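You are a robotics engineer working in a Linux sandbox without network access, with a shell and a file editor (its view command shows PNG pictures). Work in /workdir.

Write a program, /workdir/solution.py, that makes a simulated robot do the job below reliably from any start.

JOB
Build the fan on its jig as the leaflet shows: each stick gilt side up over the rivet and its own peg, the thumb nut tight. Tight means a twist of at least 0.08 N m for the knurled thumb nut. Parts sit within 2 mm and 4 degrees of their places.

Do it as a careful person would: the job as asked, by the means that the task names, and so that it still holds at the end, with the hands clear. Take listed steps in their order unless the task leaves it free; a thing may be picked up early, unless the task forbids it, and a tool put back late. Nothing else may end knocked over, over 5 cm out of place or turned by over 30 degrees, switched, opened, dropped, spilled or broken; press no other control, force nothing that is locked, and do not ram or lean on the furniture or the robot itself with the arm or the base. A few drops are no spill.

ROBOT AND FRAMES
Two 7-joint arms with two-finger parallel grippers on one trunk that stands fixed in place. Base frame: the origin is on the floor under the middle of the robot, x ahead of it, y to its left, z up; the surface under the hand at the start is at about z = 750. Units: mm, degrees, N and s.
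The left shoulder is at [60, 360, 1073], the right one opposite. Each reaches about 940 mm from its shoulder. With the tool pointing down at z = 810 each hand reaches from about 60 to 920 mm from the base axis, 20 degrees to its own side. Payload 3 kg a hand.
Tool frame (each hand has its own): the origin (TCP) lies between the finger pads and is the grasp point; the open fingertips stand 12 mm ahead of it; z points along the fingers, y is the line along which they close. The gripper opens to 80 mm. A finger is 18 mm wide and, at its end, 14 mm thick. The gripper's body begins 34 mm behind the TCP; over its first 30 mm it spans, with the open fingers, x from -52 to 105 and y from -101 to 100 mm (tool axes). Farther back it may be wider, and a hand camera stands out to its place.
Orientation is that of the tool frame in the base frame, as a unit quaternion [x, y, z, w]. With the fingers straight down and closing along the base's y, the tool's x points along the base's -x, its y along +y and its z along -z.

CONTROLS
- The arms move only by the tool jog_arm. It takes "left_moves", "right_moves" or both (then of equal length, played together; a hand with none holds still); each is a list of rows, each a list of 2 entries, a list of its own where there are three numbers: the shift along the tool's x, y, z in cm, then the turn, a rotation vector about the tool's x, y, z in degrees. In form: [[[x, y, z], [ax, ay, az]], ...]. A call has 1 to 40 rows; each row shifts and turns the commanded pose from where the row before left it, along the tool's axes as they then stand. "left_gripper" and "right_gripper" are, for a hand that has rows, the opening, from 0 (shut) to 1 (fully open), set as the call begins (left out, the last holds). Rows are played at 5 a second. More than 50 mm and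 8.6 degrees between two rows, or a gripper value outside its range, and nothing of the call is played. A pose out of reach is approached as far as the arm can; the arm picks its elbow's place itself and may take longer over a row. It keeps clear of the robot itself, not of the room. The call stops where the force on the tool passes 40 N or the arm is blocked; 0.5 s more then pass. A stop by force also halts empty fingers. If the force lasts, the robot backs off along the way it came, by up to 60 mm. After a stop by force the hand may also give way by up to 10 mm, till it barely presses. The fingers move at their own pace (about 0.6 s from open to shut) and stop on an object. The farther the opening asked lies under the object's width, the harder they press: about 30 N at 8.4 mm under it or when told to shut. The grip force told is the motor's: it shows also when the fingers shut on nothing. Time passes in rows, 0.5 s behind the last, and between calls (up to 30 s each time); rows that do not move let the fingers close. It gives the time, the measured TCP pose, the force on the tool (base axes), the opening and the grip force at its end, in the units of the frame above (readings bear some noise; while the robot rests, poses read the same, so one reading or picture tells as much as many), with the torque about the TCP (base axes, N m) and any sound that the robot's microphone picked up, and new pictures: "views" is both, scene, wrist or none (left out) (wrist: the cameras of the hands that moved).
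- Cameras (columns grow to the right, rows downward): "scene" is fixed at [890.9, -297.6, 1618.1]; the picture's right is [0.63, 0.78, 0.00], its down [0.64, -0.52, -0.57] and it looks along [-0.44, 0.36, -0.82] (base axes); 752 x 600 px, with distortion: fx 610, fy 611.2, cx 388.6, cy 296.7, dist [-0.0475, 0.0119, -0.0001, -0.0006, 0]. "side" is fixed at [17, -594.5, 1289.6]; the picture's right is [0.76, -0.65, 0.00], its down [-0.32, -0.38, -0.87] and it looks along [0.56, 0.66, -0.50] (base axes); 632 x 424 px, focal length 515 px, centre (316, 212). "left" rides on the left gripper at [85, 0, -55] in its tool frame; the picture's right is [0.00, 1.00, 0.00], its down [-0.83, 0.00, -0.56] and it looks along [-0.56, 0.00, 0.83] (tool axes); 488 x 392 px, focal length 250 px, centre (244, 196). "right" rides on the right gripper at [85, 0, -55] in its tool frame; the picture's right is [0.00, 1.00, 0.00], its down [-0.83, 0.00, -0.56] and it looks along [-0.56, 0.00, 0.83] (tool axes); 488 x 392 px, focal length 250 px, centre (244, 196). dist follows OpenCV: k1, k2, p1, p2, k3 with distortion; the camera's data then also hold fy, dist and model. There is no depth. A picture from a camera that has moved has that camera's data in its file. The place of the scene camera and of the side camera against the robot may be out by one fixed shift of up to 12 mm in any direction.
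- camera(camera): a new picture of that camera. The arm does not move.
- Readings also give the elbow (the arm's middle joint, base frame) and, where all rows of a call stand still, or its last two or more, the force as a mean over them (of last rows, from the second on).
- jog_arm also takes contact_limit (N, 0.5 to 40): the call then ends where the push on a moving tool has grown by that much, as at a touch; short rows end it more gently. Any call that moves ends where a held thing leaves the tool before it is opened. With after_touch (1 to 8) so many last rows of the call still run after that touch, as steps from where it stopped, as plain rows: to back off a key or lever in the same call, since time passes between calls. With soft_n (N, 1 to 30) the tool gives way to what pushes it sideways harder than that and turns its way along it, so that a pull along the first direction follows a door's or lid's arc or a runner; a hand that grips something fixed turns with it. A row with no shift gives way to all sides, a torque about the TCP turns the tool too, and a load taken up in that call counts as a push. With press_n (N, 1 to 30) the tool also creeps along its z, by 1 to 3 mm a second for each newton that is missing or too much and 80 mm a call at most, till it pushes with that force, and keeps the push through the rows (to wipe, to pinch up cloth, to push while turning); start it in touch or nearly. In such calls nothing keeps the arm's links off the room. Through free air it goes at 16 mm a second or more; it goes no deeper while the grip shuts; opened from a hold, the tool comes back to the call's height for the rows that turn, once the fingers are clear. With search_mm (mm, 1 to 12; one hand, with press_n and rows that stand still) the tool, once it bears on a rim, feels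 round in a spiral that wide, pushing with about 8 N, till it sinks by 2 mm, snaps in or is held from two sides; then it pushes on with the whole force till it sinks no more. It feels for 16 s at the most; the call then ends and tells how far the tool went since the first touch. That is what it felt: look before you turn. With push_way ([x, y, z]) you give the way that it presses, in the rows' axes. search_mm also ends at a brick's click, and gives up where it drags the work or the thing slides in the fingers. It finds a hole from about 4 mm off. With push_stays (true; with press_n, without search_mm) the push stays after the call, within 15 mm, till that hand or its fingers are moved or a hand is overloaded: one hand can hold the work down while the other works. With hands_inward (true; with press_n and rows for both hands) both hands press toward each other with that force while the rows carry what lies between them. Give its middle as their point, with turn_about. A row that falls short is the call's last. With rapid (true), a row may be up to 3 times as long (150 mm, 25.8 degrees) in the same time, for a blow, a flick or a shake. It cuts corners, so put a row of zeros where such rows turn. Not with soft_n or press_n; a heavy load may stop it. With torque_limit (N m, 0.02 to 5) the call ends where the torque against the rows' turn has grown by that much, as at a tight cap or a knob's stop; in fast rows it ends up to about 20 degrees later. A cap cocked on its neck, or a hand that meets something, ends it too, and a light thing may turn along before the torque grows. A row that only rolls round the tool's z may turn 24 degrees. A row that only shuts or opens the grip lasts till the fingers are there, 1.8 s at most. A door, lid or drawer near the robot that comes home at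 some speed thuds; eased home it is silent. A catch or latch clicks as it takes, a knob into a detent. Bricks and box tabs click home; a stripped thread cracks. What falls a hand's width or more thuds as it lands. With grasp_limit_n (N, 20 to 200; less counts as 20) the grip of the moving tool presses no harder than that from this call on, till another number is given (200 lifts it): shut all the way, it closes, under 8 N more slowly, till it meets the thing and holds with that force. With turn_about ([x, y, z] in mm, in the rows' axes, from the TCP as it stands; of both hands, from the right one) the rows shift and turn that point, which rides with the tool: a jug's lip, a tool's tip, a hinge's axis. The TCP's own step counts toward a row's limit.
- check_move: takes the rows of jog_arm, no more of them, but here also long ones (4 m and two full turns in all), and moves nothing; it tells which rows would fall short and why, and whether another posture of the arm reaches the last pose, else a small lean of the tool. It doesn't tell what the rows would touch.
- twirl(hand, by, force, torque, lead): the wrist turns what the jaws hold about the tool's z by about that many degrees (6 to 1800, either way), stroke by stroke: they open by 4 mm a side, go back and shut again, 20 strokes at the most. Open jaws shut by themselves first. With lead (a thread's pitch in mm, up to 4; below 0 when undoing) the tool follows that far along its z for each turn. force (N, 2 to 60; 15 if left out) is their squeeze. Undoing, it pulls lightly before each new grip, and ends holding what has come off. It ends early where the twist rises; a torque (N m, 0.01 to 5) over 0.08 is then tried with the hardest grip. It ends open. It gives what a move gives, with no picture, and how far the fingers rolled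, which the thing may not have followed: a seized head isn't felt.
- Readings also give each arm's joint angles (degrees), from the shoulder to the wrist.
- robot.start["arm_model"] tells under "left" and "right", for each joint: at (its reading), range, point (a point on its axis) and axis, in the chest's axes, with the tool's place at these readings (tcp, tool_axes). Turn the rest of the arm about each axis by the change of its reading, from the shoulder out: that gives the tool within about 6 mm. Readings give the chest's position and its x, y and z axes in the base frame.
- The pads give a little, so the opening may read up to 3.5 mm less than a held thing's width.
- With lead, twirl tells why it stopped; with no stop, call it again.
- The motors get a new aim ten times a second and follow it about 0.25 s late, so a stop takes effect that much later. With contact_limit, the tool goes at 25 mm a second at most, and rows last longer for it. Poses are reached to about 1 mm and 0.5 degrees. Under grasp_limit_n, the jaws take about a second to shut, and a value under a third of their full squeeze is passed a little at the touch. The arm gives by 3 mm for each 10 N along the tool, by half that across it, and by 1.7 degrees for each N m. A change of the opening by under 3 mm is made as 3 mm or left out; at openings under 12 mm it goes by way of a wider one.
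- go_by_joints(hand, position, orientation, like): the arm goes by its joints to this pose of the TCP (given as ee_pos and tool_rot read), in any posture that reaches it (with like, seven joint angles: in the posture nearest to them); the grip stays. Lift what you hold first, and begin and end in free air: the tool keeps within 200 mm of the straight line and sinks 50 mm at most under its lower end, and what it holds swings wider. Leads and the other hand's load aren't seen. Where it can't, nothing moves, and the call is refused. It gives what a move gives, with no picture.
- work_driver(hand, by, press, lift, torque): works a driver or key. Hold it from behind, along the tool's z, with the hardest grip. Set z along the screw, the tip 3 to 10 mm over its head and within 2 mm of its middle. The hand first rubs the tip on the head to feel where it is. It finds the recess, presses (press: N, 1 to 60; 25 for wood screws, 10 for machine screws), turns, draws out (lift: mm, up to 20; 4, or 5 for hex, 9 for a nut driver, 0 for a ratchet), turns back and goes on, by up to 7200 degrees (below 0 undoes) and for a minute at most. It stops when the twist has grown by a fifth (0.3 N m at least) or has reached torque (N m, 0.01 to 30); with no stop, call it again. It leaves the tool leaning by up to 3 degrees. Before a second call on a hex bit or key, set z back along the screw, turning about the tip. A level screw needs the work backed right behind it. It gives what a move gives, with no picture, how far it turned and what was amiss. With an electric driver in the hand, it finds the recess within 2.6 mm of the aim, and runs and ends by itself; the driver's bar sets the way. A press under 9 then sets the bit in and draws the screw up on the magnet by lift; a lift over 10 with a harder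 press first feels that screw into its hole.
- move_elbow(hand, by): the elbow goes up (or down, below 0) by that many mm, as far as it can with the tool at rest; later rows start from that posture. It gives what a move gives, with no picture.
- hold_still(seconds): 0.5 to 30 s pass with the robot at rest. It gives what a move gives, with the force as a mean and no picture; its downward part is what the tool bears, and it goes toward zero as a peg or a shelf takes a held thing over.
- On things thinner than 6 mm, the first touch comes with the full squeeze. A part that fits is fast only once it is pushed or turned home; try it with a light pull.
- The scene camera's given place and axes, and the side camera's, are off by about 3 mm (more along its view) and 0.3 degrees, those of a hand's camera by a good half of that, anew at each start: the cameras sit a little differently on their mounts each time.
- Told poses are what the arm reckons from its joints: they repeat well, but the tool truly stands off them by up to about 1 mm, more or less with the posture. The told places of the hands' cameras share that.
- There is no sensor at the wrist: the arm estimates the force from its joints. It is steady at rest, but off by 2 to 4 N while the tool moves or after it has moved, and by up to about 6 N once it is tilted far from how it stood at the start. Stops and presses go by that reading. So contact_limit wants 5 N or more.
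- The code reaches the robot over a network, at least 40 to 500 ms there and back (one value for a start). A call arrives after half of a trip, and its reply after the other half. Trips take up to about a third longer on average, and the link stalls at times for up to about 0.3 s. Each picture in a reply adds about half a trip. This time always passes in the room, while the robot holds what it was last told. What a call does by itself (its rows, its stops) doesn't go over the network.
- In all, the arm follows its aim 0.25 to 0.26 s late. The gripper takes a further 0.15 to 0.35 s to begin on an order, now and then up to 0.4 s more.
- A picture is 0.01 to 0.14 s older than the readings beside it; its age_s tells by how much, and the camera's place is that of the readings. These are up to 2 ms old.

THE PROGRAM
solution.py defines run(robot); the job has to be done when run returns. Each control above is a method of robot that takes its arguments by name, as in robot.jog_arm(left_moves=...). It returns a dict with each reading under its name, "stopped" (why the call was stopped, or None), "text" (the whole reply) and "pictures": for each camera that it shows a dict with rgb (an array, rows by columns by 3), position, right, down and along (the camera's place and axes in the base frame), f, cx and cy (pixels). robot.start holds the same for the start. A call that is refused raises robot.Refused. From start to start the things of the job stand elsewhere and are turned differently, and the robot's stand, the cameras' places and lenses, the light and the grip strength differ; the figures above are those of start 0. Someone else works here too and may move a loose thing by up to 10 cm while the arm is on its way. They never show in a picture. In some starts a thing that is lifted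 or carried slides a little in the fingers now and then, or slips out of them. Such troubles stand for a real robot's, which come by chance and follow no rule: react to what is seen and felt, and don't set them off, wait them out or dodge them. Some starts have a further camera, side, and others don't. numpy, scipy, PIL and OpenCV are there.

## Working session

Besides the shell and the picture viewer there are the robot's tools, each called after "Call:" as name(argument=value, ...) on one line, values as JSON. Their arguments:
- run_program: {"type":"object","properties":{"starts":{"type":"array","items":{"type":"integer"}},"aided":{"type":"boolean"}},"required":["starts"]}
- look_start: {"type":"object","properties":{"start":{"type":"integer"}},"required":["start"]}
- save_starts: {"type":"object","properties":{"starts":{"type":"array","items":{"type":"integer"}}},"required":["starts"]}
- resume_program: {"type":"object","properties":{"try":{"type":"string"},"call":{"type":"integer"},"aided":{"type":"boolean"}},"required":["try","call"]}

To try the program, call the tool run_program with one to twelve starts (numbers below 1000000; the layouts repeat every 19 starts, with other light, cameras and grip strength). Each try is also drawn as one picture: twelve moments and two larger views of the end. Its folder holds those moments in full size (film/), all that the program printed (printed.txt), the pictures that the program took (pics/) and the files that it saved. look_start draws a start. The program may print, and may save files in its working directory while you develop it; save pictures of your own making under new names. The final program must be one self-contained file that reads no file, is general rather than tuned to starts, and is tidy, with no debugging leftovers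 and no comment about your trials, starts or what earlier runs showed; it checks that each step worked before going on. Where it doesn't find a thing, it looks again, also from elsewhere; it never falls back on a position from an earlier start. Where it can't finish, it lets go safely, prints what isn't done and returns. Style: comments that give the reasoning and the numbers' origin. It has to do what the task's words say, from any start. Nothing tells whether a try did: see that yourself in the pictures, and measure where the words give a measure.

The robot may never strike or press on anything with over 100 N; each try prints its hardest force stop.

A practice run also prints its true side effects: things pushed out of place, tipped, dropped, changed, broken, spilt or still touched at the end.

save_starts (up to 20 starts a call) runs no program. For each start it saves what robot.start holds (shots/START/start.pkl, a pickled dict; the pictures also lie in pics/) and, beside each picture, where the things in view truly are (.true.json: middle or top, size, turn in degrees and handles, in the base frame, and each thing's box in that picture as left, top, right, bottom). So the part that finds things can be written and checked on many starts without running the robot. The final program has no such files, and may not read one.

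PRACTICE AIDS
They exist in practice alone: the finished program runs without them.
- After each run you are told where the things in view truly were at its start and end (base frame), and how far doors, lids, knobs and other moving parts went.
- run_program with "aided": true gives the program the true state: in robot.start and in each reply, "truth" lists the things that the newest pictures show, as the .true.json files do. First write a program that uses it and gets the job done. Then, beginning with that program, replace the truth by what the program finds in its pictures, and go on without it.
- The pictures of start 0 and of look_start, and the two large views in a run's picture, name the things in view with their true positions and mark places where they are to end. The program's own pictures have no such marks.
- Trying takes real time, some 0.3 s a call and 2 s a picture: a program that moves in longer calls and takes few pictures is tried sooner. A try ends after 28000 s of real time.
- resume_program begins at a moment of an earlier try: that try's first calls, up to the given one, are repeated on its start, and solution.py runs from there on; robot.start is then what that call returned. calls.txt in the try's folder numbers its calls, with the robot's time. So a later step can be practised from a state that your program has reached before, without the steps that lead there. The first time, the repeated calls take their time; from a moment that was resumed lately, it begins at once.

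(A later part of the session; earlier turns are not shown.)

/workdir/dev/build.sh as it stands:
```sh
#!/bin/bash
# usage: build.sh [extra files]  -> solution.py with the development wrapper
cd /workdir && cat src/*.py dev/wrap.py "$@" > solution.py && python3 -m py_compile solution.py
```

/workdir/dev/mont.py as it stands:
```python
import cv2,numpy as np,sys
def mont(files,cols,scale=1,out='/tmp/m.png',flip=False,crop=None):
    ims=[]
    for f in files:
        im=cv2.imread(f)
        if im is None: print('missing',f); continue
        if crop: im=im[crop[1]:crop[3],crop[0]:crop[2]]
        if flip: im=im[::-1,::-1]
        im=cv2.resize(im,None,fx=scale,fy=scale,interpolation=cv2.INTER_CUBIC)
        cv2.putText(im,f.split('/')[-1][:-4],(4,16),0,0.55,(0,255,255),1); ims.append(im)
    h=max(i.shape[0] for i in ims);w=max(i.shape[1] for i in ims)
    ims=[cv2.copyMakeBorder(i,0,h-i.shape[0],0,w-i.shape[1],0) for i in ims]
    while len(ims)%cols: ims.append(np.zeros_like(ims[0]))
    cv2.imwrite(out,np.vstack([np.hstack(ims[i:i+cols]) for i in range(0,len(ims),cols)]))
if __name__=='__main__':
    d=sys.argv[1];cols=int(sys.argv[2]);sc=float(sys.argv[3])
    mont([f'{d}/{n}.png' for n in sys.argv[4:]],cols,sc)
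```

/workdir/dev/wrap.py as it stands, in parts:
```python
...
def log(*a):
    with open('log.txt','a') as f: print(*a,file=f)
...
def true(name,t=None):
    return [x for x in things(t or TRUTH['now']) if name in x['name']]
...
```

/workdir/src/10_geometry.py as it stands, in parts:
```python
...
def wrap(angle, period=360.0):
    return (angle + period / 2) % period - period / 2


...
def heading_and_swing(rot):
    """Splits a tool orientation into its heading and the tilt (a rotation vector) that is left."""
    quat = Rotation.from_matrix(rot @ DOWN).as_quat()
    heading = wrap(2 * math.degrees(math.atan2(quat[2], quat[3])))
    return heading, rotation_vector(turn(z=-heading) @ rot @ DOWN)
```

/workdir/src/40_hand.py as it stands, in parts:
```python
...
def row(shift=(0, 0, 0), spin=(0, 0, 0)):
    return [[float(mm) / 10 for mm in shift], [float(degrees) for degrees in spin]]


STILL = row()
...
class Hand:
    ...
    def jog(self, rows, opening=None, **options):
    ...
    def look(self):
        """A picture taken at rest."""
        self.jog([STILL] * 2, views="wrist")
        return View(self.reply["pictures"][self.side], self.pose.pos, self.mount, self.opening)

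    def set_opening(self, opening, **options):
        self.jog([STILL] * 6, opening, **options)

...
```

```bash
cd /workdir && d=$(ls -d runs/014*); cut -c1-520 $d/log.txt | sed -n '6,$p'; python3 dev/mont.py $d 3 1 v002 v004 v005 v006 v007 v011
```

```text
mount [ 84.24  -1.02 -55.79]
    l t=385.8 [321.6 206.4 814.7] h -29.9 sw [0.08 0.14] w 45.5 gf 0.0 f [ 0.3 -0.9 -1.5] q7 -3.7 
  look v002
nut (320.20,207.09,759.72) yaw 0.01 tilt 0.01 0.9024390243902439
    l t=387.4 [320.1 208.  790.9] h -29.8 sw [-0.02 -0.36] w 45.5 gf 0.0 f [ 0.8 -1.7  0.1] q7 31.7 
    l t=389.4 [320.3 206.5 789.7] h -30.0 sw [-0.2  0.3] w 45.5 gf 0.0 f [ 1.6  0.4 -1.3] q7 29.3 
    l t=391.4 [320.8 207.1 789.6] h -29.8 sw [-0.2  0.3] w 45.5 gf 0.1 f [ 0.4 -0.1 -1.5] q7 29.1 
    l t=394.0 [320.8 207.  773.6] h -29.8 sw [-0.2  0.3] w 45.5 gf 0.1 f [ 0.8  0.  -0.8] q7 40.1 
    l t=395.0 [320.8 207.  773.6] h -29.8 sw [-0.2  0.3] w 45.5 gf 0.0 f [ 0.8 -0.1 -0.8] q7 40.1 
  look v003
    l t=397.2 [320.8 207.  773.6] h -29.8 sw [-0.2  0.3] w 20.1 gf 32.8 f [ 0.8 -0.1 -0.8] q7 40.1 
['time_s: 397.2', 'left_force: [0.8, -0.1, -0.8]', 'left_mean force: [0.77, -0.12, -0.77]', 'left_wrist_torque: [0.0, 0.09, 0.09]', 'left_gripper_force: 32.8', "left joints allow a turn about the tool's z of: [260.0, -170.0]"]
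    l t=400.4 [438.5  35.6 828.1] h -30.0 sw [0.08 0.14] w 20.1 gf 33.1 f [ 1.2  0.5 -0.6] q7 33.6 
    l t=401.4 [438.4  35.6 828.1] h -30.0 sw [0.08 0.14] w 20.1 gf 33.3 f [ 1.2  0.5 -0.6] q7 33.6 
  look v004
held (0.49,-0.17,13.89) yaw 150.20 tilt 179.64 (0.32,-0.07,13.75) yaw 150.20 tilt 179.60 1.0
jig (413.84,48.79,757.07) yaw 0.11 tilt 0.03 0.8674698795180723
rivet (0.50,1.41,14.00) yaw -0.00 tilt 0.00 0.9574468085106383
    l t=402.7 [415.1  50.  820.6] h -29.9 sw [ 0.14 -0.08] w 20.1 gf 33.1 f [ 0.2 -0.2  0. ] q7 35.0 
    l t=404.6 [415.1  49.5 819.2] h -30.3 sw [ 0.14 -0.08] w 20.1 gf 33.1 f [-0.6 -0.4 -0.1] q7 34.7 
    l t=406.6 [414.8  49.8 819.2] h -30.0 sw [ 0.14 -0.08] w 20.1 gf 32.8 f [ 0.  -0.4 -1.1] q7 35.8 
err (-0.03,-0.26,2.24) yaw -0.33 tilt 0.53
    l t=407.6 [414.8  49.8 819.2] h -30.1 sw [ 0.14 -0.08] w 20.1 gf 33.3 f [ 0.  -0.4 -1.1] q7 35.8 
  look v005
    l t=408.8 [415.   49.6 819.2] h -30.0 sw [ 0.14 -0.08] w 20.1 gf 33.2 f [-0.3 -0.1  0. ] q7 35.8 stopped in row 3 (left hand): the force on the tool changed by as much as was asked; the commanded pose now lies on the row's line, as far along as the tool got
touch True (0.17,-0.46,2.24) yaw -0.33 tilt 0.53 ['time_s: 408.8', 'left_force: [-0.3, -0.1, 0.0]', 'left_wrist_torque: [0.08, -0.05, -0.03]', 'left_gripper_force: 33.2', "left joints allow a turn about the tool's z of: [270.0, -150.0]", "stopped in row 3 (left hand): the force on the tool changed by as much as was asked; the commanded pose now lies on the row's line, as far along as the tool got"]
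    l t=409.8 [415.   49.6 819.2] h -30.0 sw [ 0.14 -0.08] w 20.1 gf 32.9 f [-0.2 -0.1 -0.5] q7 35.8 
  look v006
  TRUE knurled thumb nut [415.0, 50.0, 812.0] 154.0 0 [805.0, 820.0]
  TRUE fan rivet [413.0, 51.0, 789.0] 0.0 0 [773.0, 805.0]
    l t=451.0 [413.4  50.5 817.8] h 149.4 sw [-0.03  0.11] w 32.7 gf 0.1 f [ 1.7  0.  -1.3] q7 -133.8 
['time_s: 451.0', 'left_force: [1.7, 0.0, -1.3]', 'left_mean force: [1.42, -0.28, -1.19]', 'left_wrist_torque: [0.1, 0.05, 0.07]', 'left_gripper_force: 0.1', 'fingers rolled: 720.0', 'strokes: 5']
    l t=452.0 [413.3  50.5 817.8] h 149.4 sw [-0.03  0.11] w 32.7 gf 0.1 f [ 1.7 -0.1 -1.3] q7 -133.8 
  look v007
  TRUE knurled thumb nut [413.0, 50.0, 808.0] 163.0 0 [801.0, 816.0]
  TRUE fan rivet [413.0, 50.0, 789.0] -3.0 0 [773.0, 805.0]
  TRUE fan jig [493.0, 50.0, 780.0] -90.0 0 [759.0, 801.0]
    l t=501.4 [412.6  50.8 817.7] h 149.3 sw [-0.56  0.32] w 31.7 gf 0.0 f [ 1.5  0.  -0.8] q7 -136.1 
['time_s: 501.4', 'left_force: [1.5, 0.0, -0.8]', 'left_mean force: [1.64, -0.02, -0.74]', 'left_wrist_torque: [0.01, 0.07, -0.05]', 'left_gripper_force: 0.0', 'fingers rolled: 720.0', 'strokes: 5']
    l t=502.4 [412.6  50.8 817.6] h 149.3 sw [-0.56  0.32] w 31.7 gf 0.1 f [ 1.5  0.  -0.8] q7 -136.1 
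  look v008
  TRUE knurled thumb nut [413.0, 50.0, 807.0] 167.0 0 [799.0, 814.0]
  TRUE fan rivet [413.0, 50.0, 789.0] -4.0 0 [773.0, 805.0]
  TRUE fan jig [493.0, 50.0, 780.0] -90.0 0 [759.0, 801.0]
    l t=551.5 [412.1  50.7 817.4] h 149.3 sw [-0.78  0.26] w 31.4 gf 0.1 f [1.1 0.1 0. ] q7 -137.2 
['time_s: 551.5', 'left_force: [1.1, 0.1, 0.0]', 'left_mean force: [1.16, 0.15, -0.04]', 'left_wrist_torque: [-0.05, 0.07, -0.02]', 'left_gripper_force: 0.1', 'fingers rolled: 720.0', 'strokes: 5']
    l t=552.5 [412.1  50.7 817.4] h 149.3 sw [-0.78  0.26] w 31.4 gf 0.1 f [1.1 0.2 0. ] q7 -137.2 
  look v009
  TRUE knurled thumb nut [413.0, 50.0, 805.0] 170.0 0 [798.0, 812.0]
  TRUE fan rivet [413.0, 50.0, 789.0] -4.0 0 [773.0, 805.0]
  TRUE fan jig [493.0, 50.0, 780.0] -90.0 0 [759.0, 801.0]
    l t=586.2 [412.1  50.1 818.1] h -129.3 sw [0.33 1.24] w 30.7 gf 0.2 f [ 1.3  0.  -0.3] q7 -65.1 the twist at the wrist rose to the torque asked for
['time_s: 586.2', 'left_force: [1.3, 0.0, -0.3]', 'left_mean force: [1.38, 0.01, -0.25]', 'left_wrist_torque: [0.14, 0.15, 0.05]', 'left_gripper_force: 0.2', 'fingers rolled: 251.0', 'strokes: 4', 'stopped: the twist at the wrist rose to the torque asked for']
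    l t=587.2 [412.1  50.1 818.1] h -129.3 sw [0.33 1.24] w 30.7 gf 0.1 f [ 1.3  0.  -0.3] q7 -65.1 
  look v010
  TRUE knurled thumb nut [413.0, 50.0, 805.0] -100.0 0 [797.0, 812.0]
  TRUE fan rivet [413.0, 50.0, 789.0] -4.0 0 [773.0, 805.0]
  TRUE fan jig [493.0, 50.0, 780.0] -90.0 0 [759.0, 801.0]
    l t=588.4 [411.6  50.4 857.7] h -129.3 sw [0.33 1.24] w 30.7 gf 0.1 f [ 1.4 -0.8  0.3] q7 -72.2 
    l t=589.4 [411.5  50.4 857.6] h -129.3 sw [0.33 1.24] w 30.7 gf 0.0 f [ 1.5 -0.9  0.3] q7 -72.2 
  look v011
```

View /tmp/m.png

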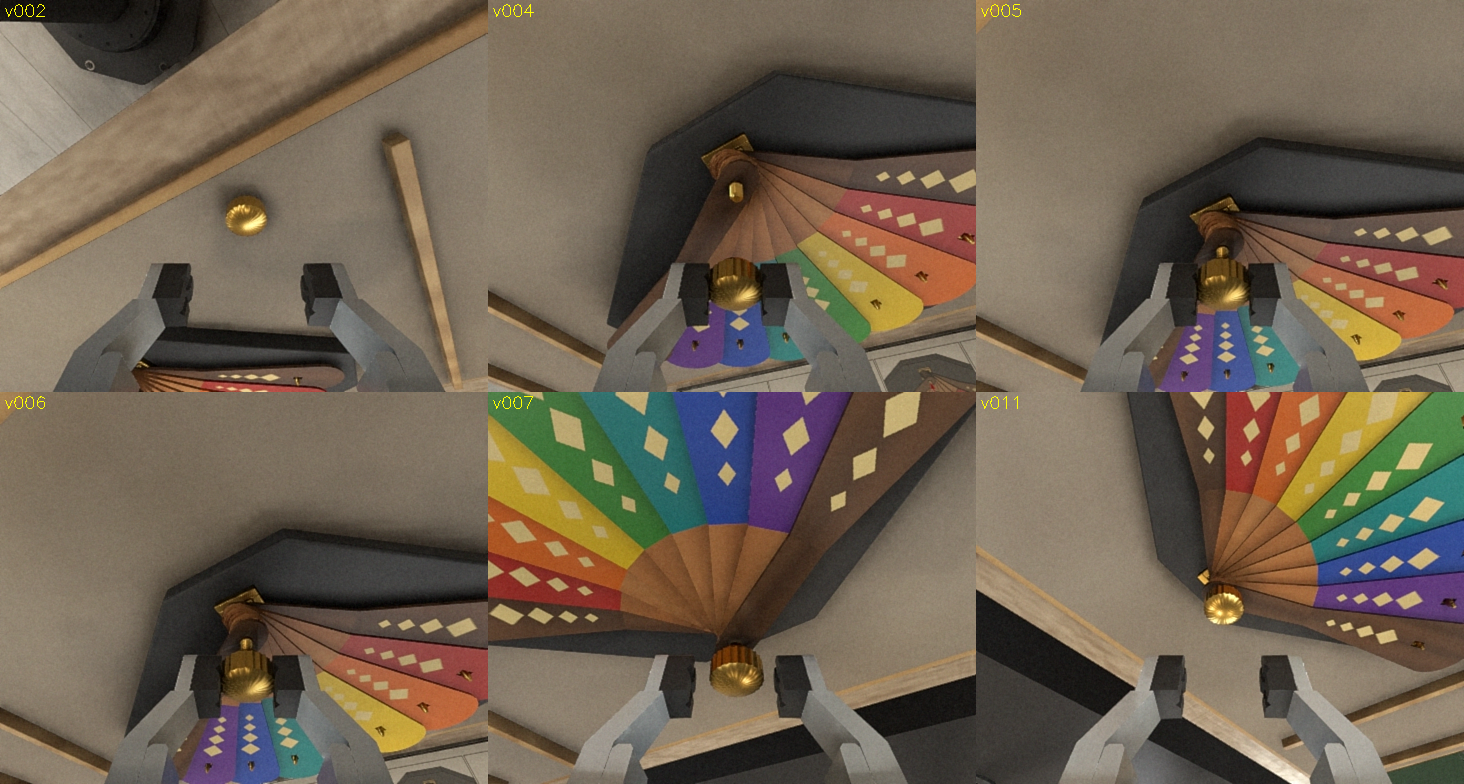

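```bash
cd /workdir && tail -9 runs/014_start3/calls.txt; cat > dev/x7.py <<'EOF'
def run(robot):
    H=Hand(robot,'left'); Hand.note=_note
    H.jog([row((0,0,2))]*2+[row(spin=(0,0,-20))]*4+[STILL]*2)
    H.set_opening(0)
    h0=heading_and_swing(H.pose.rot)[0]; tot=0
    def rep(tag):
        r=H.reply
        n=true('nut')[0]; 
        log(tag,tot,round(wrap(h0-heading_and_swing(H.pose.rot)[0]-tot)+tot,1),r['left_wrist_torque'],H.force,H.opening,'nut',n['yaw'],n['foot_top_z'],[ (x['yaw']) for x in true('rivet')+true('jig')],H.stopped or '',[l for l in r['text'].split('\n') if not l.startswith(('left','right','chest','time','pic'))][:3])
    H.look(); rep('start')
    for step in [20]*9+[10]*6+[5]*14:
        tot+=step; H.jog([row(spin=(0,0,step))]+[STILL]*2,views='wrist'); 
        if H.reply.get('truth'): TRUTH['now']=H.reply['truth']
        rep('turn')
EOF
dev/build.sh dev/xc.py dev/x7.py
```

```text
216 452.0 s jog_arm
217 501.4 s twirl
218 502.4 s jog_arm
219 551.5 s twirl
220 552.5 s jog_arm
221 586.2 s twirl
222 587.2 s jog_arm
223 588.4 s jog_arm
224 589.4 s jog_arm
```

Call:
resume_program(try="runs/014_start3", call=220, aided=true)

```text
start 3: the program ran to its end; ended at 586 s after 32 calls; force stops 0; side effects: fan nut is still touched; picture: runs/015_start3/film.png
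truly, at the start (base frame, mm): fan jig middle [493.0, 50.0, 780.0], turned -90.0 degrees; fan rivet middle [350.0, 96.0, 775.0], turned -46.0 degrees; fan guard stick middle [373.0, 347.0, 770.0], turned 90.0 degrees; red fan stick middle [538.0, -246.0, 770.0], turned -90.0 degrees; orange fan stick middle [503.0, 347.0, 770.0], turned 90.0 degrees; yellow fan stick middle [343.0, -246.0, 770.0], turned -90.0 degrees; green fan stick middle [603.0, -246.0, 770.0], turned -90.0 degrees; teal fan stick middle [438.0, 347.0, 770.0], turned 90.0 degrees; blue fan stick middle [408.0, -246.0, 770.0], turned -90.0 degrees; purple fan stick middle [568.0, 347.0, 770.0], turned 90.0 degrees; fan guard stick middle [473.0, -246.0, 770.0], turned -90.0 degrees; knurled thumb nut middle [321.0, 207.0, 766.0], turned 154.0 degrees; fan leaflet middle [782.0, 14.0, 883.0], turned -93.0 degrees; fan kit board middle [468.0, 50.0, 759.0], turned -90.0 degrees
truly, at the end (base frame, mm): fan jig middle [493.0, 50.0, 780.0], turned -90.0 degrees; fan guard stick middle [458.0, 118.0, 779.0], turned 56.0 degrees; red fan stick middle [474.0, 104.0, 781.0], turned 42.0 degrees; orange fan stick middle [485.0, 89.0, 783.0], turned 28.0 degrees; yellow fan stick middle [492.0, 70.0, 785.0], turned 14.0 degrees; green fan stick middle [494.0, 50.0, 787.0], turned 0.0 degrees; teal fan stick middle [492.0, 31.0, 789.0], turned -14.0 degrees; blue fan stick middle [485.0, 12.0, 792.0], turned -28.0 degrees; purple fan stick middle [474.0, -4.0, 794.0], turned -42.0 degrees; fan guard stick middle [458.0, -17.0, 796.0], turned -56.0 degrees; knurled thumb nut middle [413.0, 50.0, 805.0], turned -3.0 degrees; fan kit board middle [468.0, 50.0, 759.0], turned -90.0 degrees; fan leaflet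 middle [782.0, 14.0, 883.0], turned -93.0 degrees; petal sieve middle [441.0, 189.0, 436.0], turned -90.0 degrees; alembic kit board middle [553.0, 84.0, 433.0], turned -90.0 degrees
```

```bash
cd /workdir && d=$(ls -d runs/015*); grep -E "^(start|turn)" $d/log.txt | cut -c1-260
```

```text
start 0 0.0 [0.09, 0.11, 0.03] [ 1.7 -0.6 -0.6] 19.8 nut 170.0 [798.0, 812.0] [-4.0, -90.0]  []
turn 20 20.0 [0.08, 0.04, 0.05] [ 2.2  0.4 -0.5] 19.8 nut 150.0 [798.0, 813.0] [-4.0, -90.0]  []
turn 40 40.0 [-0.02, 0.1, 0.07] [ 1.2  0.7 -0.7] 19.8 nut 130.0 [798.0, 813.0] [-4.0, -90.0]  []
turn 60 60.0 [0.2, -0.05, 0.05] [ 3.2 -0.5 -0.3] 19.8 nut 110.0 [798.0, 813.0] [-4.0, -90.0]  []
turn 80 80.0 [0.17, -0.13, -0.03] [ 1.3 -1.3 -1. ] 19.8 nut 90.0 [798.0, 813.0] [-4.0, -90.0]  []
turn 100 100.0 [-0.08, -0.08, 0.12] [ 3.6  1.9 -0.9] 19.8 nut 70.0 [798.0, 813.0] [-4.0, -90.0]  []
turn 120 120.2 [-0.15, -0.02, 0.07] [ 3.6  0.6 -1.1] 19.8 nut 50.0 [798.0, 812.0] [-2.0, -90.0]  []
turn 140 140.2 [-0.08, -0.03, 0.11] [ 3.6  1.4 -0.3] 19.8 nut 30.0 [798.0, 813.0] [-3.0, -90.0]  []
turn 160 160.1 [0.08, 0.09, 0.03] [ 4.2 -0.7 -1.3] 19.8 nut 10.0 [798.0, 813.0] [0.0, -90.0]  []
turn 180 170.1 [-0.06, 0.14, 0.04] [ 0.6 -0.3  0.3] 19.8 nut -2.0 [797.0, 813.0] [0.0, -90.0]  []
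turn 190 170.5 [0.08, -0.02, 0.0] [ 1.2 -0.6 -0.2] 19.8 nut -3.0 [797.0, 813.0] [-1.0, -90.0]  []
turn 200 170.5 [0.19, 0.08, 0.05] [-1.4 -0.7 -0.7] 19.8 nut -3.0 [798.0, 813.0] [0.0, -90.0]  []
turn 210 170.5 [0.19, 0.09, 0.07] [-1.6 -0.5 -0.6] 19.8 nut -3.0 [798.0, 813.0] [0.0, -90.0]  []
turn 220 170.5 [0.2, 0.08, 0.07] [-1.6 -0.5 -0.7] 19.8 nut -3.0 [798.0, 813.0] [0.0, -90.0]  []
turn 230 170.5 [0.18, 0.1, 0.05] [-1.4 -0.5 -0.7] 19.8 nut -3.0 [798.0, 813.0] [0.0, -90.0]  []
turn 240 170.5 [0.18, 0.09, 0.07] [-1.3 -0.5 -0.7] 19.8 nut -3.0 [798.0, 813.0] [0.0, -90.0]  []
turn 245 170.5 [0.22, 0.07, 0.07] [-1.3 -0.6 -0.7] 19.8 nut -3.0 [798.0, 813.0] [0.0, -90.0]  []
turn 250 170.5 [0.18, 0.08, 0.06] [-1.1 -0.5 -0.7] 19.8 nut -3.0 [798.0, 813.0] [0.0, -90.0]  []
turn 255 170.5 [0.2, 0.07, 0.06] [-1.1 -0.5 -0.6] 19.8 nut -3.0 [798.0, 813.0] [0.0, -90.0]  []
turn 260 170.5 [0.19, 0.06, 0.05] [-1.1 -0.5 -0.7] 19.8 nut -3.0 [798.0, 813.0] [0.0, -90.0]  []
turn 265 170.5 [0.19, 0.09, 0.06] [-1.  -0.5 -0.7] 19.8 nut -3.0 [798.0, 813.0] [0.0, -90.0]  []
turn 270 170.5 [0.19, 0.06, 0.08] [-0.9 -0.4 -0.7] 19.8 nut -3.0 [798.0, 813.0] [0.0, -90.0]  []
turn 275 170.5 [0.19, 0.06, 0.06] [-0.9 -0.4 -0.6] 19.8 nut -3.0 [798.0, 813.0] [0.0, -90.0]  []
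turn 280 170.5 [0.18, 0.05, 0.07] [-0.9 -0.4 -0.7] 19.8 nut -3.0 [798.0, 813.0] [0.0, -90.0]  []
turn 285 170.5 [0.21, 0.06, 0.07] [-0.7 -0.5 -0.7] 19.8 nut -3.0 [798.0, 813.0] [0.0, -90.0]  []
turn 290 170.5 [0.21, 0.05, 0.07] [-0.7 -0.5 -0.7] 19.8 nut -3.0 [798.0, 813.0] [0.0, -90.0]  []
turn 295 170.5 [0.19, 0.05, 0.07] [-0.8 -0.5 -0.7] 19.8 nut -3.0 [798.0, 813.0] [0.0, -90.0]  []
turn 300 170.5 [0.19, 0.07, 0.06] [-0.6 -0.5 -0.7] 19.8 nut -3.0 [798.0, 813.0] [0.0, -90.0]  []
turn 305 170.5 [0.22, 0.05, 0.05] [-0.5 -0.4 -0.7] 19.8 nut -3.0 [798.0, 813.0] [0.0, -90.0]  []
turn 310 170.5 [0.19, 0.06, 0.07] [-0.5 -0.5 -0.7] 19.8 nut -3.0 [798.0, 813.0] [0.0, -90.0]  []
```

```bash
cd /workdir; ls; ls src dev runs; wc -l src/*.py dev/*.py; cat dev/build.sh
```

```text
__pycache__
dev
pics
runs
shots
solution.py
src
start0
dev:
build.sh
cal.py
draw.py
e1.py
e2.py
e3.py
e4.py
e5.py
e6.py
jigfit.py
lib0.py
mont.py
num.py
util.py
wrap.py
x1.py
x2.py
x3.py
x4.py
x5.py
x6.py
x7.py
xc.py

runs:
002_start0
003_start0
004_start12
004_start8
005_start1
006_start1
006_start3
006_start5
007_start17
008_start3
009_start3
010_start3
011_start3
012_start3
013_start3
014_start3
015_start3

src:
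00_head.py
10_geometry.py
20_view.py
30_parts.py
40_hand.py
    8 src/00_head.py
   85 src/10_geometry.py
  256 src/20_view.py
   97 src/30_parts.py
  125 src/40_hand.py
   81 dev/cal.py
   16 dev/draw.py
   16 dev/e1.py
   35 dev/e2.py
   22 dev/e3.py
   11 dev/e4.py
   20 dev/e5.py
   11 dev/e6.py
   17 dev/jigfit.py
   55 dev/lib0.py
   17 dev/mont.py
    5 dev/num.py
   12 dev/util.py
   35 dev/wrap.py
   64 dev/x1.py
   34 dev/x2.py
   31 dev/x3.py
    2 dev/x4.py
   38 dev/x5.py
   28 dev/x6.py
   14 dev/x7.py
   84 dev/xc.py
 1219 total
#!/bin/bash
# usage: build.sh [extra files]  -> solution.py with the development wrapper
cd /workdir && cat src/*.py dev/wrap.py "$@" > solution.py && python3 -m py_compile solution.py
```

```bash
cd /workdir; cat src/00_head.py src/10_geometry.py src/20_view.py
```

```text
import copy
import math

import cv2
import numpy as np
from scipy.optimize import least_squares
from scipy.spatial.transform import Rotation

# ----------------------------------------------------------------------------------------------
# Poses
# ----------------------------------------------------------------------------------------------

UP = np.array([0.0, 0.0, 1.0])
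DOWN = np.diag([-1.0, 1.0, -1.0])  # fingers down, the hand's camera looking towards +x


def turn(x=0.0, y=0.0, z=0.0):
    """Rotation matrix of a rotation vector in degrees."""
    return Rotation.from_rotvec([x, y, z], degrees=True).as_matrix()


def rotation_vector(rot):
    return Rotation.from_matrix(rot).as_rotvec(degrees=True)


def wrap(angle, period=360.0):
    return (angle + period / 2) % period - period / 2


def unit(vector):
    return vector / np.maximum(np.linalg.norm(vector, axis=-1, keepdims=True), 1e-9)


def bearing(vector):
    return math.degrees(math.atan2(vector[1], vector[0]))


def angle_between(a, b):
    return math.degrees(math.acos(np.clip(unit(a) @ unit(b), -1, 1)))


class Pose:
    """Place and orientation of one frame in another."""

    def __init__(self, pos=(0, 0, 0), rot=None):
        self.pos = np.array(pos, float)
        self.rot = np.eye(3) if rot is None else np.array(rot, float)

    def __matmul__(self, inner):
        return Pose(self.apply(inner.pos), self.rot @ inner.rot)

    def apply(self, points):
        return np.asarray(points, float) @ self.rot.T + self.pos

    def inverse(self):
        return Pose(-self.pos @ self.rot, self.rot.T)

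    def shifted(self, by):
        return Pose(self.pos + by, self.rot)

    def raised(self, by):
        return self.shifted(by * UP)

    def gap(self, other):
        """Distance (mm) and angle (degrees) to another pose."""
        return (np.linalg.norm(self.pos - other.pos),
                np.linalg.norm(rotation_vector(self.rot.T @ other.rot)))

    @property
    def yaw(self):
        return bearing(self.rot[:, 0])

    @property
    def tilt(self):
        return angle_between(self.rot[:, 2], UP)


def level(pos, yaw=0.0):
    return Pose(pos, turn(z=yaw))


def facing(heading, lean=0.0):
    """Tool orientation whose camera looks along `heading`; a lean above 0 lowers the camera."""
    return turn(z=heading) @ turn(y=-lean) @ DOWN


def heading_and_swing(rot):
    """Splits a tool orientation into its heading and the tilt (a rotation vector) that is left."""
    quat = Rotation.from_matrix(rot @ DOWN).as_quat()
    heading = wrap(2 * math.degrees(math.atan2(quat[2], quat[3])))
    return heading, rotation_vector(turn(z=-heading) @ rot @ DOWN)


# ----------------------------------------------------------------------------------------------
# Pictures of the hand cameras, and fitting a known outline to the edges in them
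# ----------------------------------------------------------------------------------------------

SW=0.5;DBG={}
CAMERA_PLACE = np.array([85.0, 0.0, -55.0])  # nominal, tool frame
CAMERA_LEAN = 34.24                          # its view against the fingers, degrees
CAMERA_AXES = turn(y=-CAMERA_LEAN) @ turn(z=90)


class View:
    """A picture with the camera's place, which is reckoned from the tool's place and the mount."""

    def __init__(self, picture, tool_pos, mount, opening):
        self.rgb = np.asarray(picture["rgb"], np.float32)
        self.focal = picture["f"]
        self.centre = np.array([picture["cx"], picture["cy"]], float)
        axes = np.column_stack([picture["right"], picture["down"], picture["along"]])
        axes = Rotation.from_matrix(axes).as_matrix()
        # The camera's axes come with one more digit than the tool's quaternion.
        self.tool = Pose(tool_pos, axes @ CAMERA_AXES.T)
        self.camera = Pose(self.tool.apply(mount), axes)
        self.opening = opening
        self.free = self._free_pixels()

    def _free_pixels(self):
        """Mask of what the fingers leave to be seen: each is a pad and a slanting shank."""
        free = np.zeros(self.rgb.shape[:2], np.uint8)
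        free[3:-3, 3:-3] = 1
        for side in (1, -1):
            for ends in (((10, -2, 14), (-7, -2, 14)), ((-5, 7, 15), (-34, 12, 34))):
                corners = [(x, side * (self.opening / 2 + y), z)
                           for z, *across in ends for y in across for x in (-9, 10)]
                hull = cv2.convexHull(np.rint(self.project(self.tool.apply(corners))).astype(np.int32))
                cv2.fillConvexPoly(free, hull, 0)
        return free

    def project(self, points):
        local = (np.asarray(points, float) - self.camera.pos) @ self.camera.rot
        return self.centre + self.focal * local[..., :2] / np.maximum(local[..., 2:], 1.0)

    def on_plane(self, pixel, z):
        """The point at height z that is seen at this pixel."""
        ray = self.camera.rot @ np.append((np.asarray(pixel) - self.centre) / self.focal, 1.0)
        return self.camera.pos + ray * (z - self.camera.pos[2]) / ray[2]

    def shows(self, pixels):
        return sample(self.free, pixels, cv2.INTER_NEAREST) > 0


def sample(image, pixels, interpolation=cv2.INTER_LINEAR):
    """Values of an image at an array of (column, row) places; zero outside."""
    pixels = np.asarray(pixels, np.float32)
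    grid = pixels.reshape(-1, *pixels.shape[-2:]) if pixels.ndim > 1 else pixels[None, None]
    values = cv2.remap(image, grid, None, interpolation)
    return values.reshape(pixels.shape[:-1] + image.shape[2:])


# An outline is an array with one row for each edge point: its place, the direction of the edge,
# the direction in which the background lies, and how the picture's red changes that way
# (+1 rises, -1 falls, 0: any change of colour will do).

def edge_points(places, along, outward, change):
    places = np.asarray(places, float)
    return np.column_stack([places, np.broadcast_to(along, places.shape),
                            np.broadcast_to(outward, places.shape), np.full(len(places), change)])


def line_edge(a, b, step, change=0, trim=1.0, outward=None):
    """Straight edge; unless told otherwise the background is on its right, seen from above."""
    a, b = np.asarray(a, float), np.asarray(b, float)
    length, along = np.linalg.norm(b - a), unit(b - a)
    count = max(1, round((length - 2 * trim) / step))
    offsets = trim + (np.arange(count) + 0.5) / count * (length - 2 * trim)
    outward = np.cross(along, UP) if outward is None else outward
    return edge_points(a + offsets[:, None] * along, along, outward, change)


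def polygon_edge(corners, z, step, change=0, trim=1.0):
    return np.vstack([line_edge((*a, z), (*b, z), step, change, trim)
                      for a, b in zip(corners, np.roll(corners, -1, axis=0))])


def arc_edge(centre, radius, count, change=0, start=0.0, end=360.0):
    """Level arc; a radius below 0 makes it the rim of a hole."""
    angles = np.radians(start + (np.arange(count) + 0.5) / count * (end - start))
    radial = np.column_stack([np.cos(angles), np.sin(angles), np.zeros(count)])
    return edge_points(np.asarray(centre) + abs(radius) * radial, np.cross(UP, radial),
                       np.sign(radius) * radial, change)


def square(half):
    return np.array([(-half, -half), (half, -half), (half, half), (-half, half)])


def faces_eye(edges, eye):
    return np.sum((eye - edges[:, :3]) * edges[:, 6:9], axis=1) > 0


def slab_silhouette(edges, eye, thickness):
    """Where a slab's side is in view, its lower edge is what stands out against the background."""
    edges = edges.copy()
    edges[faces_eye(edges, eye), 2] -= thickness
    return edges


def lathe(profile, sides=24):
    """Corners of a turned body with this (radius, height) profile."""
    angles = np.radians(np.arange(sides) * 360 / sides)
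    return np.array([(r * math.cos(a), r * math.sin(a), z) for r, z in profile for a in angles])


def silhouette(bodies, eye, step=1.0, creases=()):
    """Outline of convex bodies (arrays of corners) that are joined into one thing.

    `creases` are further edges of the first body, kept where no other body stands before them.
    """
    sight = unit(np.vstack(bodies).mean(axis=0) - eye)
    across = unit(np.cross(sight, np.eye(3)[np.argmin(np.abs(sight))]))
    axes = np.column_stack([across, np.cross(sight, across), sight])

    def flat(points):
        local = (points - eye) @ axes
        return (100 * local[:, :2] / local[:, 2:]).astype(np.float32)

    rings = [body[cv2.convexHull(flat(body), returnPoints=False)[:, 0]] for body in bodies]
    parts = []
    for ring in rings:
        legs = np.roll(ring, -1, axis=0) - ring
        lengths = np.linalg.norm(legs, axis=1)
        starts = np.cumsum(lengths) - lengths
        run = np.arange(step / 2, lengths.sum(), step)
        leg = np.searchsorted(starts, run) - 1
        along = unit(legs[leg])
        places = ring[leg] + along * (run - starts[leg])[:, None]
        edges = edge_points(places, along, unit(np.cross(along, places - eye)), 0)
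        if ring is rings[0]:
            edges = np.vstack([edges, *creases])
        for other in rings:
            if other is not ring:
                hull = flat(other)
                edges = edges[[cv2.pointPolygonTest(hull, tuple(map(float, point)), True) < -0.3
                               for point in flat(edges[:, :3])]]
        parts.append(edges)
    return np.vstack(parts)


def in_picture(edges, pose, view):
    """Pixels of the edge points and the unit normals there, pointing to the background."""
    pixels = view.project(pose.apply(edges[:, :3]))
    along, outward = (view.project(pose.apply(edges[:, :3] + 0.05 * edges[:, k:k + 3])) - pixels
                      for k in (3, 6))
    normals = unit(along)[:, ::-1] * [1, -1]
    return pixels, normals * np.where(np.sum(normals * outward, axis=1) < 0, -1, 1)[:, None]


def find_edges(image, pixels, normals, change, reach):
    """Looks along each normal for the clearest step near by.

    Gives its offset in pixels (NaN for none) and its contrast, above 0 where the outside is brighter.
    """
    offsets = np.arange(-reach - 1.5, reach + 1.6, 0.5)
    line = pixels[:, None] + offsets[None, :, None] * normals[:, None]
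    sideways = (normals[:, ::-1] * [1, -1])[:, None]
    profile = sum(sample(image, line + k * sideways, cv2.INTER_CUBIC) for k in (-1, 0, 1)) / 3
    slope = (profile[:, 4:] + profile[:, 3:-1] - profile[:, 1:-3] - profile[:, :-4]) / 3
    offsets = offsets[2:-2]
    strength = np.where(change[:, None] == 0, np.linalg.norm(slope, axis=2),
                        change[:, None] * slope[..., 0])
    before, here, after = strength[:, :-2], strength[:, 1:-1], strength[:, 2:]
    peaks = (here >= before) & (here > after) & (here > 3.0)  # the grain gives slopes of up to 2
    # The root keeps a bright edge next door from outbidding a faint one in the right place.
    merit = peaks * np.sqrt(np.abs(here)) * np.exp(-0.5 * (offsets[1:-1] / reach) ** 2)
    rows, best = np.arange(len(pixels)), np.argmax(merit, axis=1)
    a, b, c = before[rows, best], here[rows, best], after[rows, best]
    fine = offsets[1:-1][best] + 0.25 * (a - c) / np.minimum(a - 2 * b + c, -1e-6)
    inside, outside = (profile[rows, best + k].mean(axis=1) + 10 for k in (0, 6))
    return np.where(peaks[rows, best], fine, np.nan), (outside - inside) / (outside + inside)


def fit_outline(outline, guess, views, spread, reaches=(8, 5, 3, 2, 1.5), start=None):
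    """Moves a thing's pose till its outline lies on the edges in the views.

    `outline(eye)` gives the edges seen from a place in the thing's frame. `spread` says how far the
    guess may be off along and about each of the thing's axes (mm, degrees), so that whatever the
    pictures leave open stays as guessed. Returns the pose and the share of its edge points that
    have an edge within a pixel.
    """
    def posed(x):
        return guess @ Pose(x[:3], turn(*x[3:6]))

    def misses(x):
        # x[6] is the swelling of bright shapes that blur brings, in pixels.
        pose = posed(x)
        return np.concatenate([np.sum((view.project(pose.apply(edges[:, :3])) - found) * normals, axis=1)
                               - x[6] * contrast for view, edges, found, normals, contrast in matches])

    def cost(x):
        scaled = misses(x) / scale
        return np.append(np.sign(scaled) * np.sqrt(np.log1p(scaled ** 2)), x / np.append(spread, SW))

    x = np.zeros(7)
    if start is not None:
        offset = guess.inverse() @ start
        x[:6] = np.append(offset.pos, rotation_vector(offset.rot))
    for reach in reaches:
        pose, matches, expected = posed(x), [], 0
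        for view in views:
            edges = outline(pose.inverse().apply(view.camera.pos))
            pixels, normals = in_picture(edges, pose, view)
            shown = view.shows(pixels + 2 * normals) & view.shows(pixels - 2 * normals)
            offsets, contrast = find_edges(view.rgb, pixels, normals, edges[:, 9], reach)
            good = shown & np.isfinite(offsets)
            found = pixels + offsets[:, None] * normals
            matches.append((view, edges[good], found[good], normals[good], contrast[good]))
            expected += shown.sum()
        if sum(len(match[1]) for match in matches) < 12:
            return pose, 0.0
        scale = max(0.5, reach / 3)
        x = least_squares(cost, x, x_scale=np.append(np.minimum(spread, 1.0), 0.2), max_nfev=12).x
    DBG['x'],DBG['m'],DBG['r']=x,matches,misses(x)
    return posed(x), np.sum(np.abs(misses(x)) < 1.0) / expected


def pad_outline(opening):
    """Edges of the two black pads in the tool frame: their ends, and where they meet the finger.

    Measured in pictures from cameras that had been calibrated against the jig.
    """
    parts = []
    for side in (1, -1):
        def at(x, y, z):
            return x, side * (opening / 2 + y), z
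        parts.append(line_edge(at(9, 9.2, 8), at(9, 9.3, -4), 0.7, 1, 0, (0, side, 0)))
        parts.append(line_edge(at(9, 7.5, 9.2), at(9, 0, 9.05), 0.7, 1, 0, (0, 0, 1)))
        parts.append(line_edge(at(7, 8.15, -5.7), at(-6, 8.15, -5.7), 1.5, 1, 0, (0, side, 0)))
    return np.vstack(parts)


def camera_mount(views):
    """Where the camera sits on the tool, from where it sees the pads; None if they don't show.

    The mount is some 2 mm off its nominal place, more than the sticks' holes allow.
    """
    best, best_share = None, 0.5
    for view in views:
        bare = copy.copy(view)
        bare.free = np.ones_like(view.free)
        edges = pad_outline(view.opening)
        pads, share = fit_outline(lambda eye: edges, view.tool, [bare], (2, 2, 2, 0.02, 0.02, 0.15),
                                  (12, 8, 5, 3, 2, 1.5))
        if share > best_share:
            best, best_share = view.tool.inverse().apply(view.camera.pos - pads.pos + view.tool.pos), share
    return best
```

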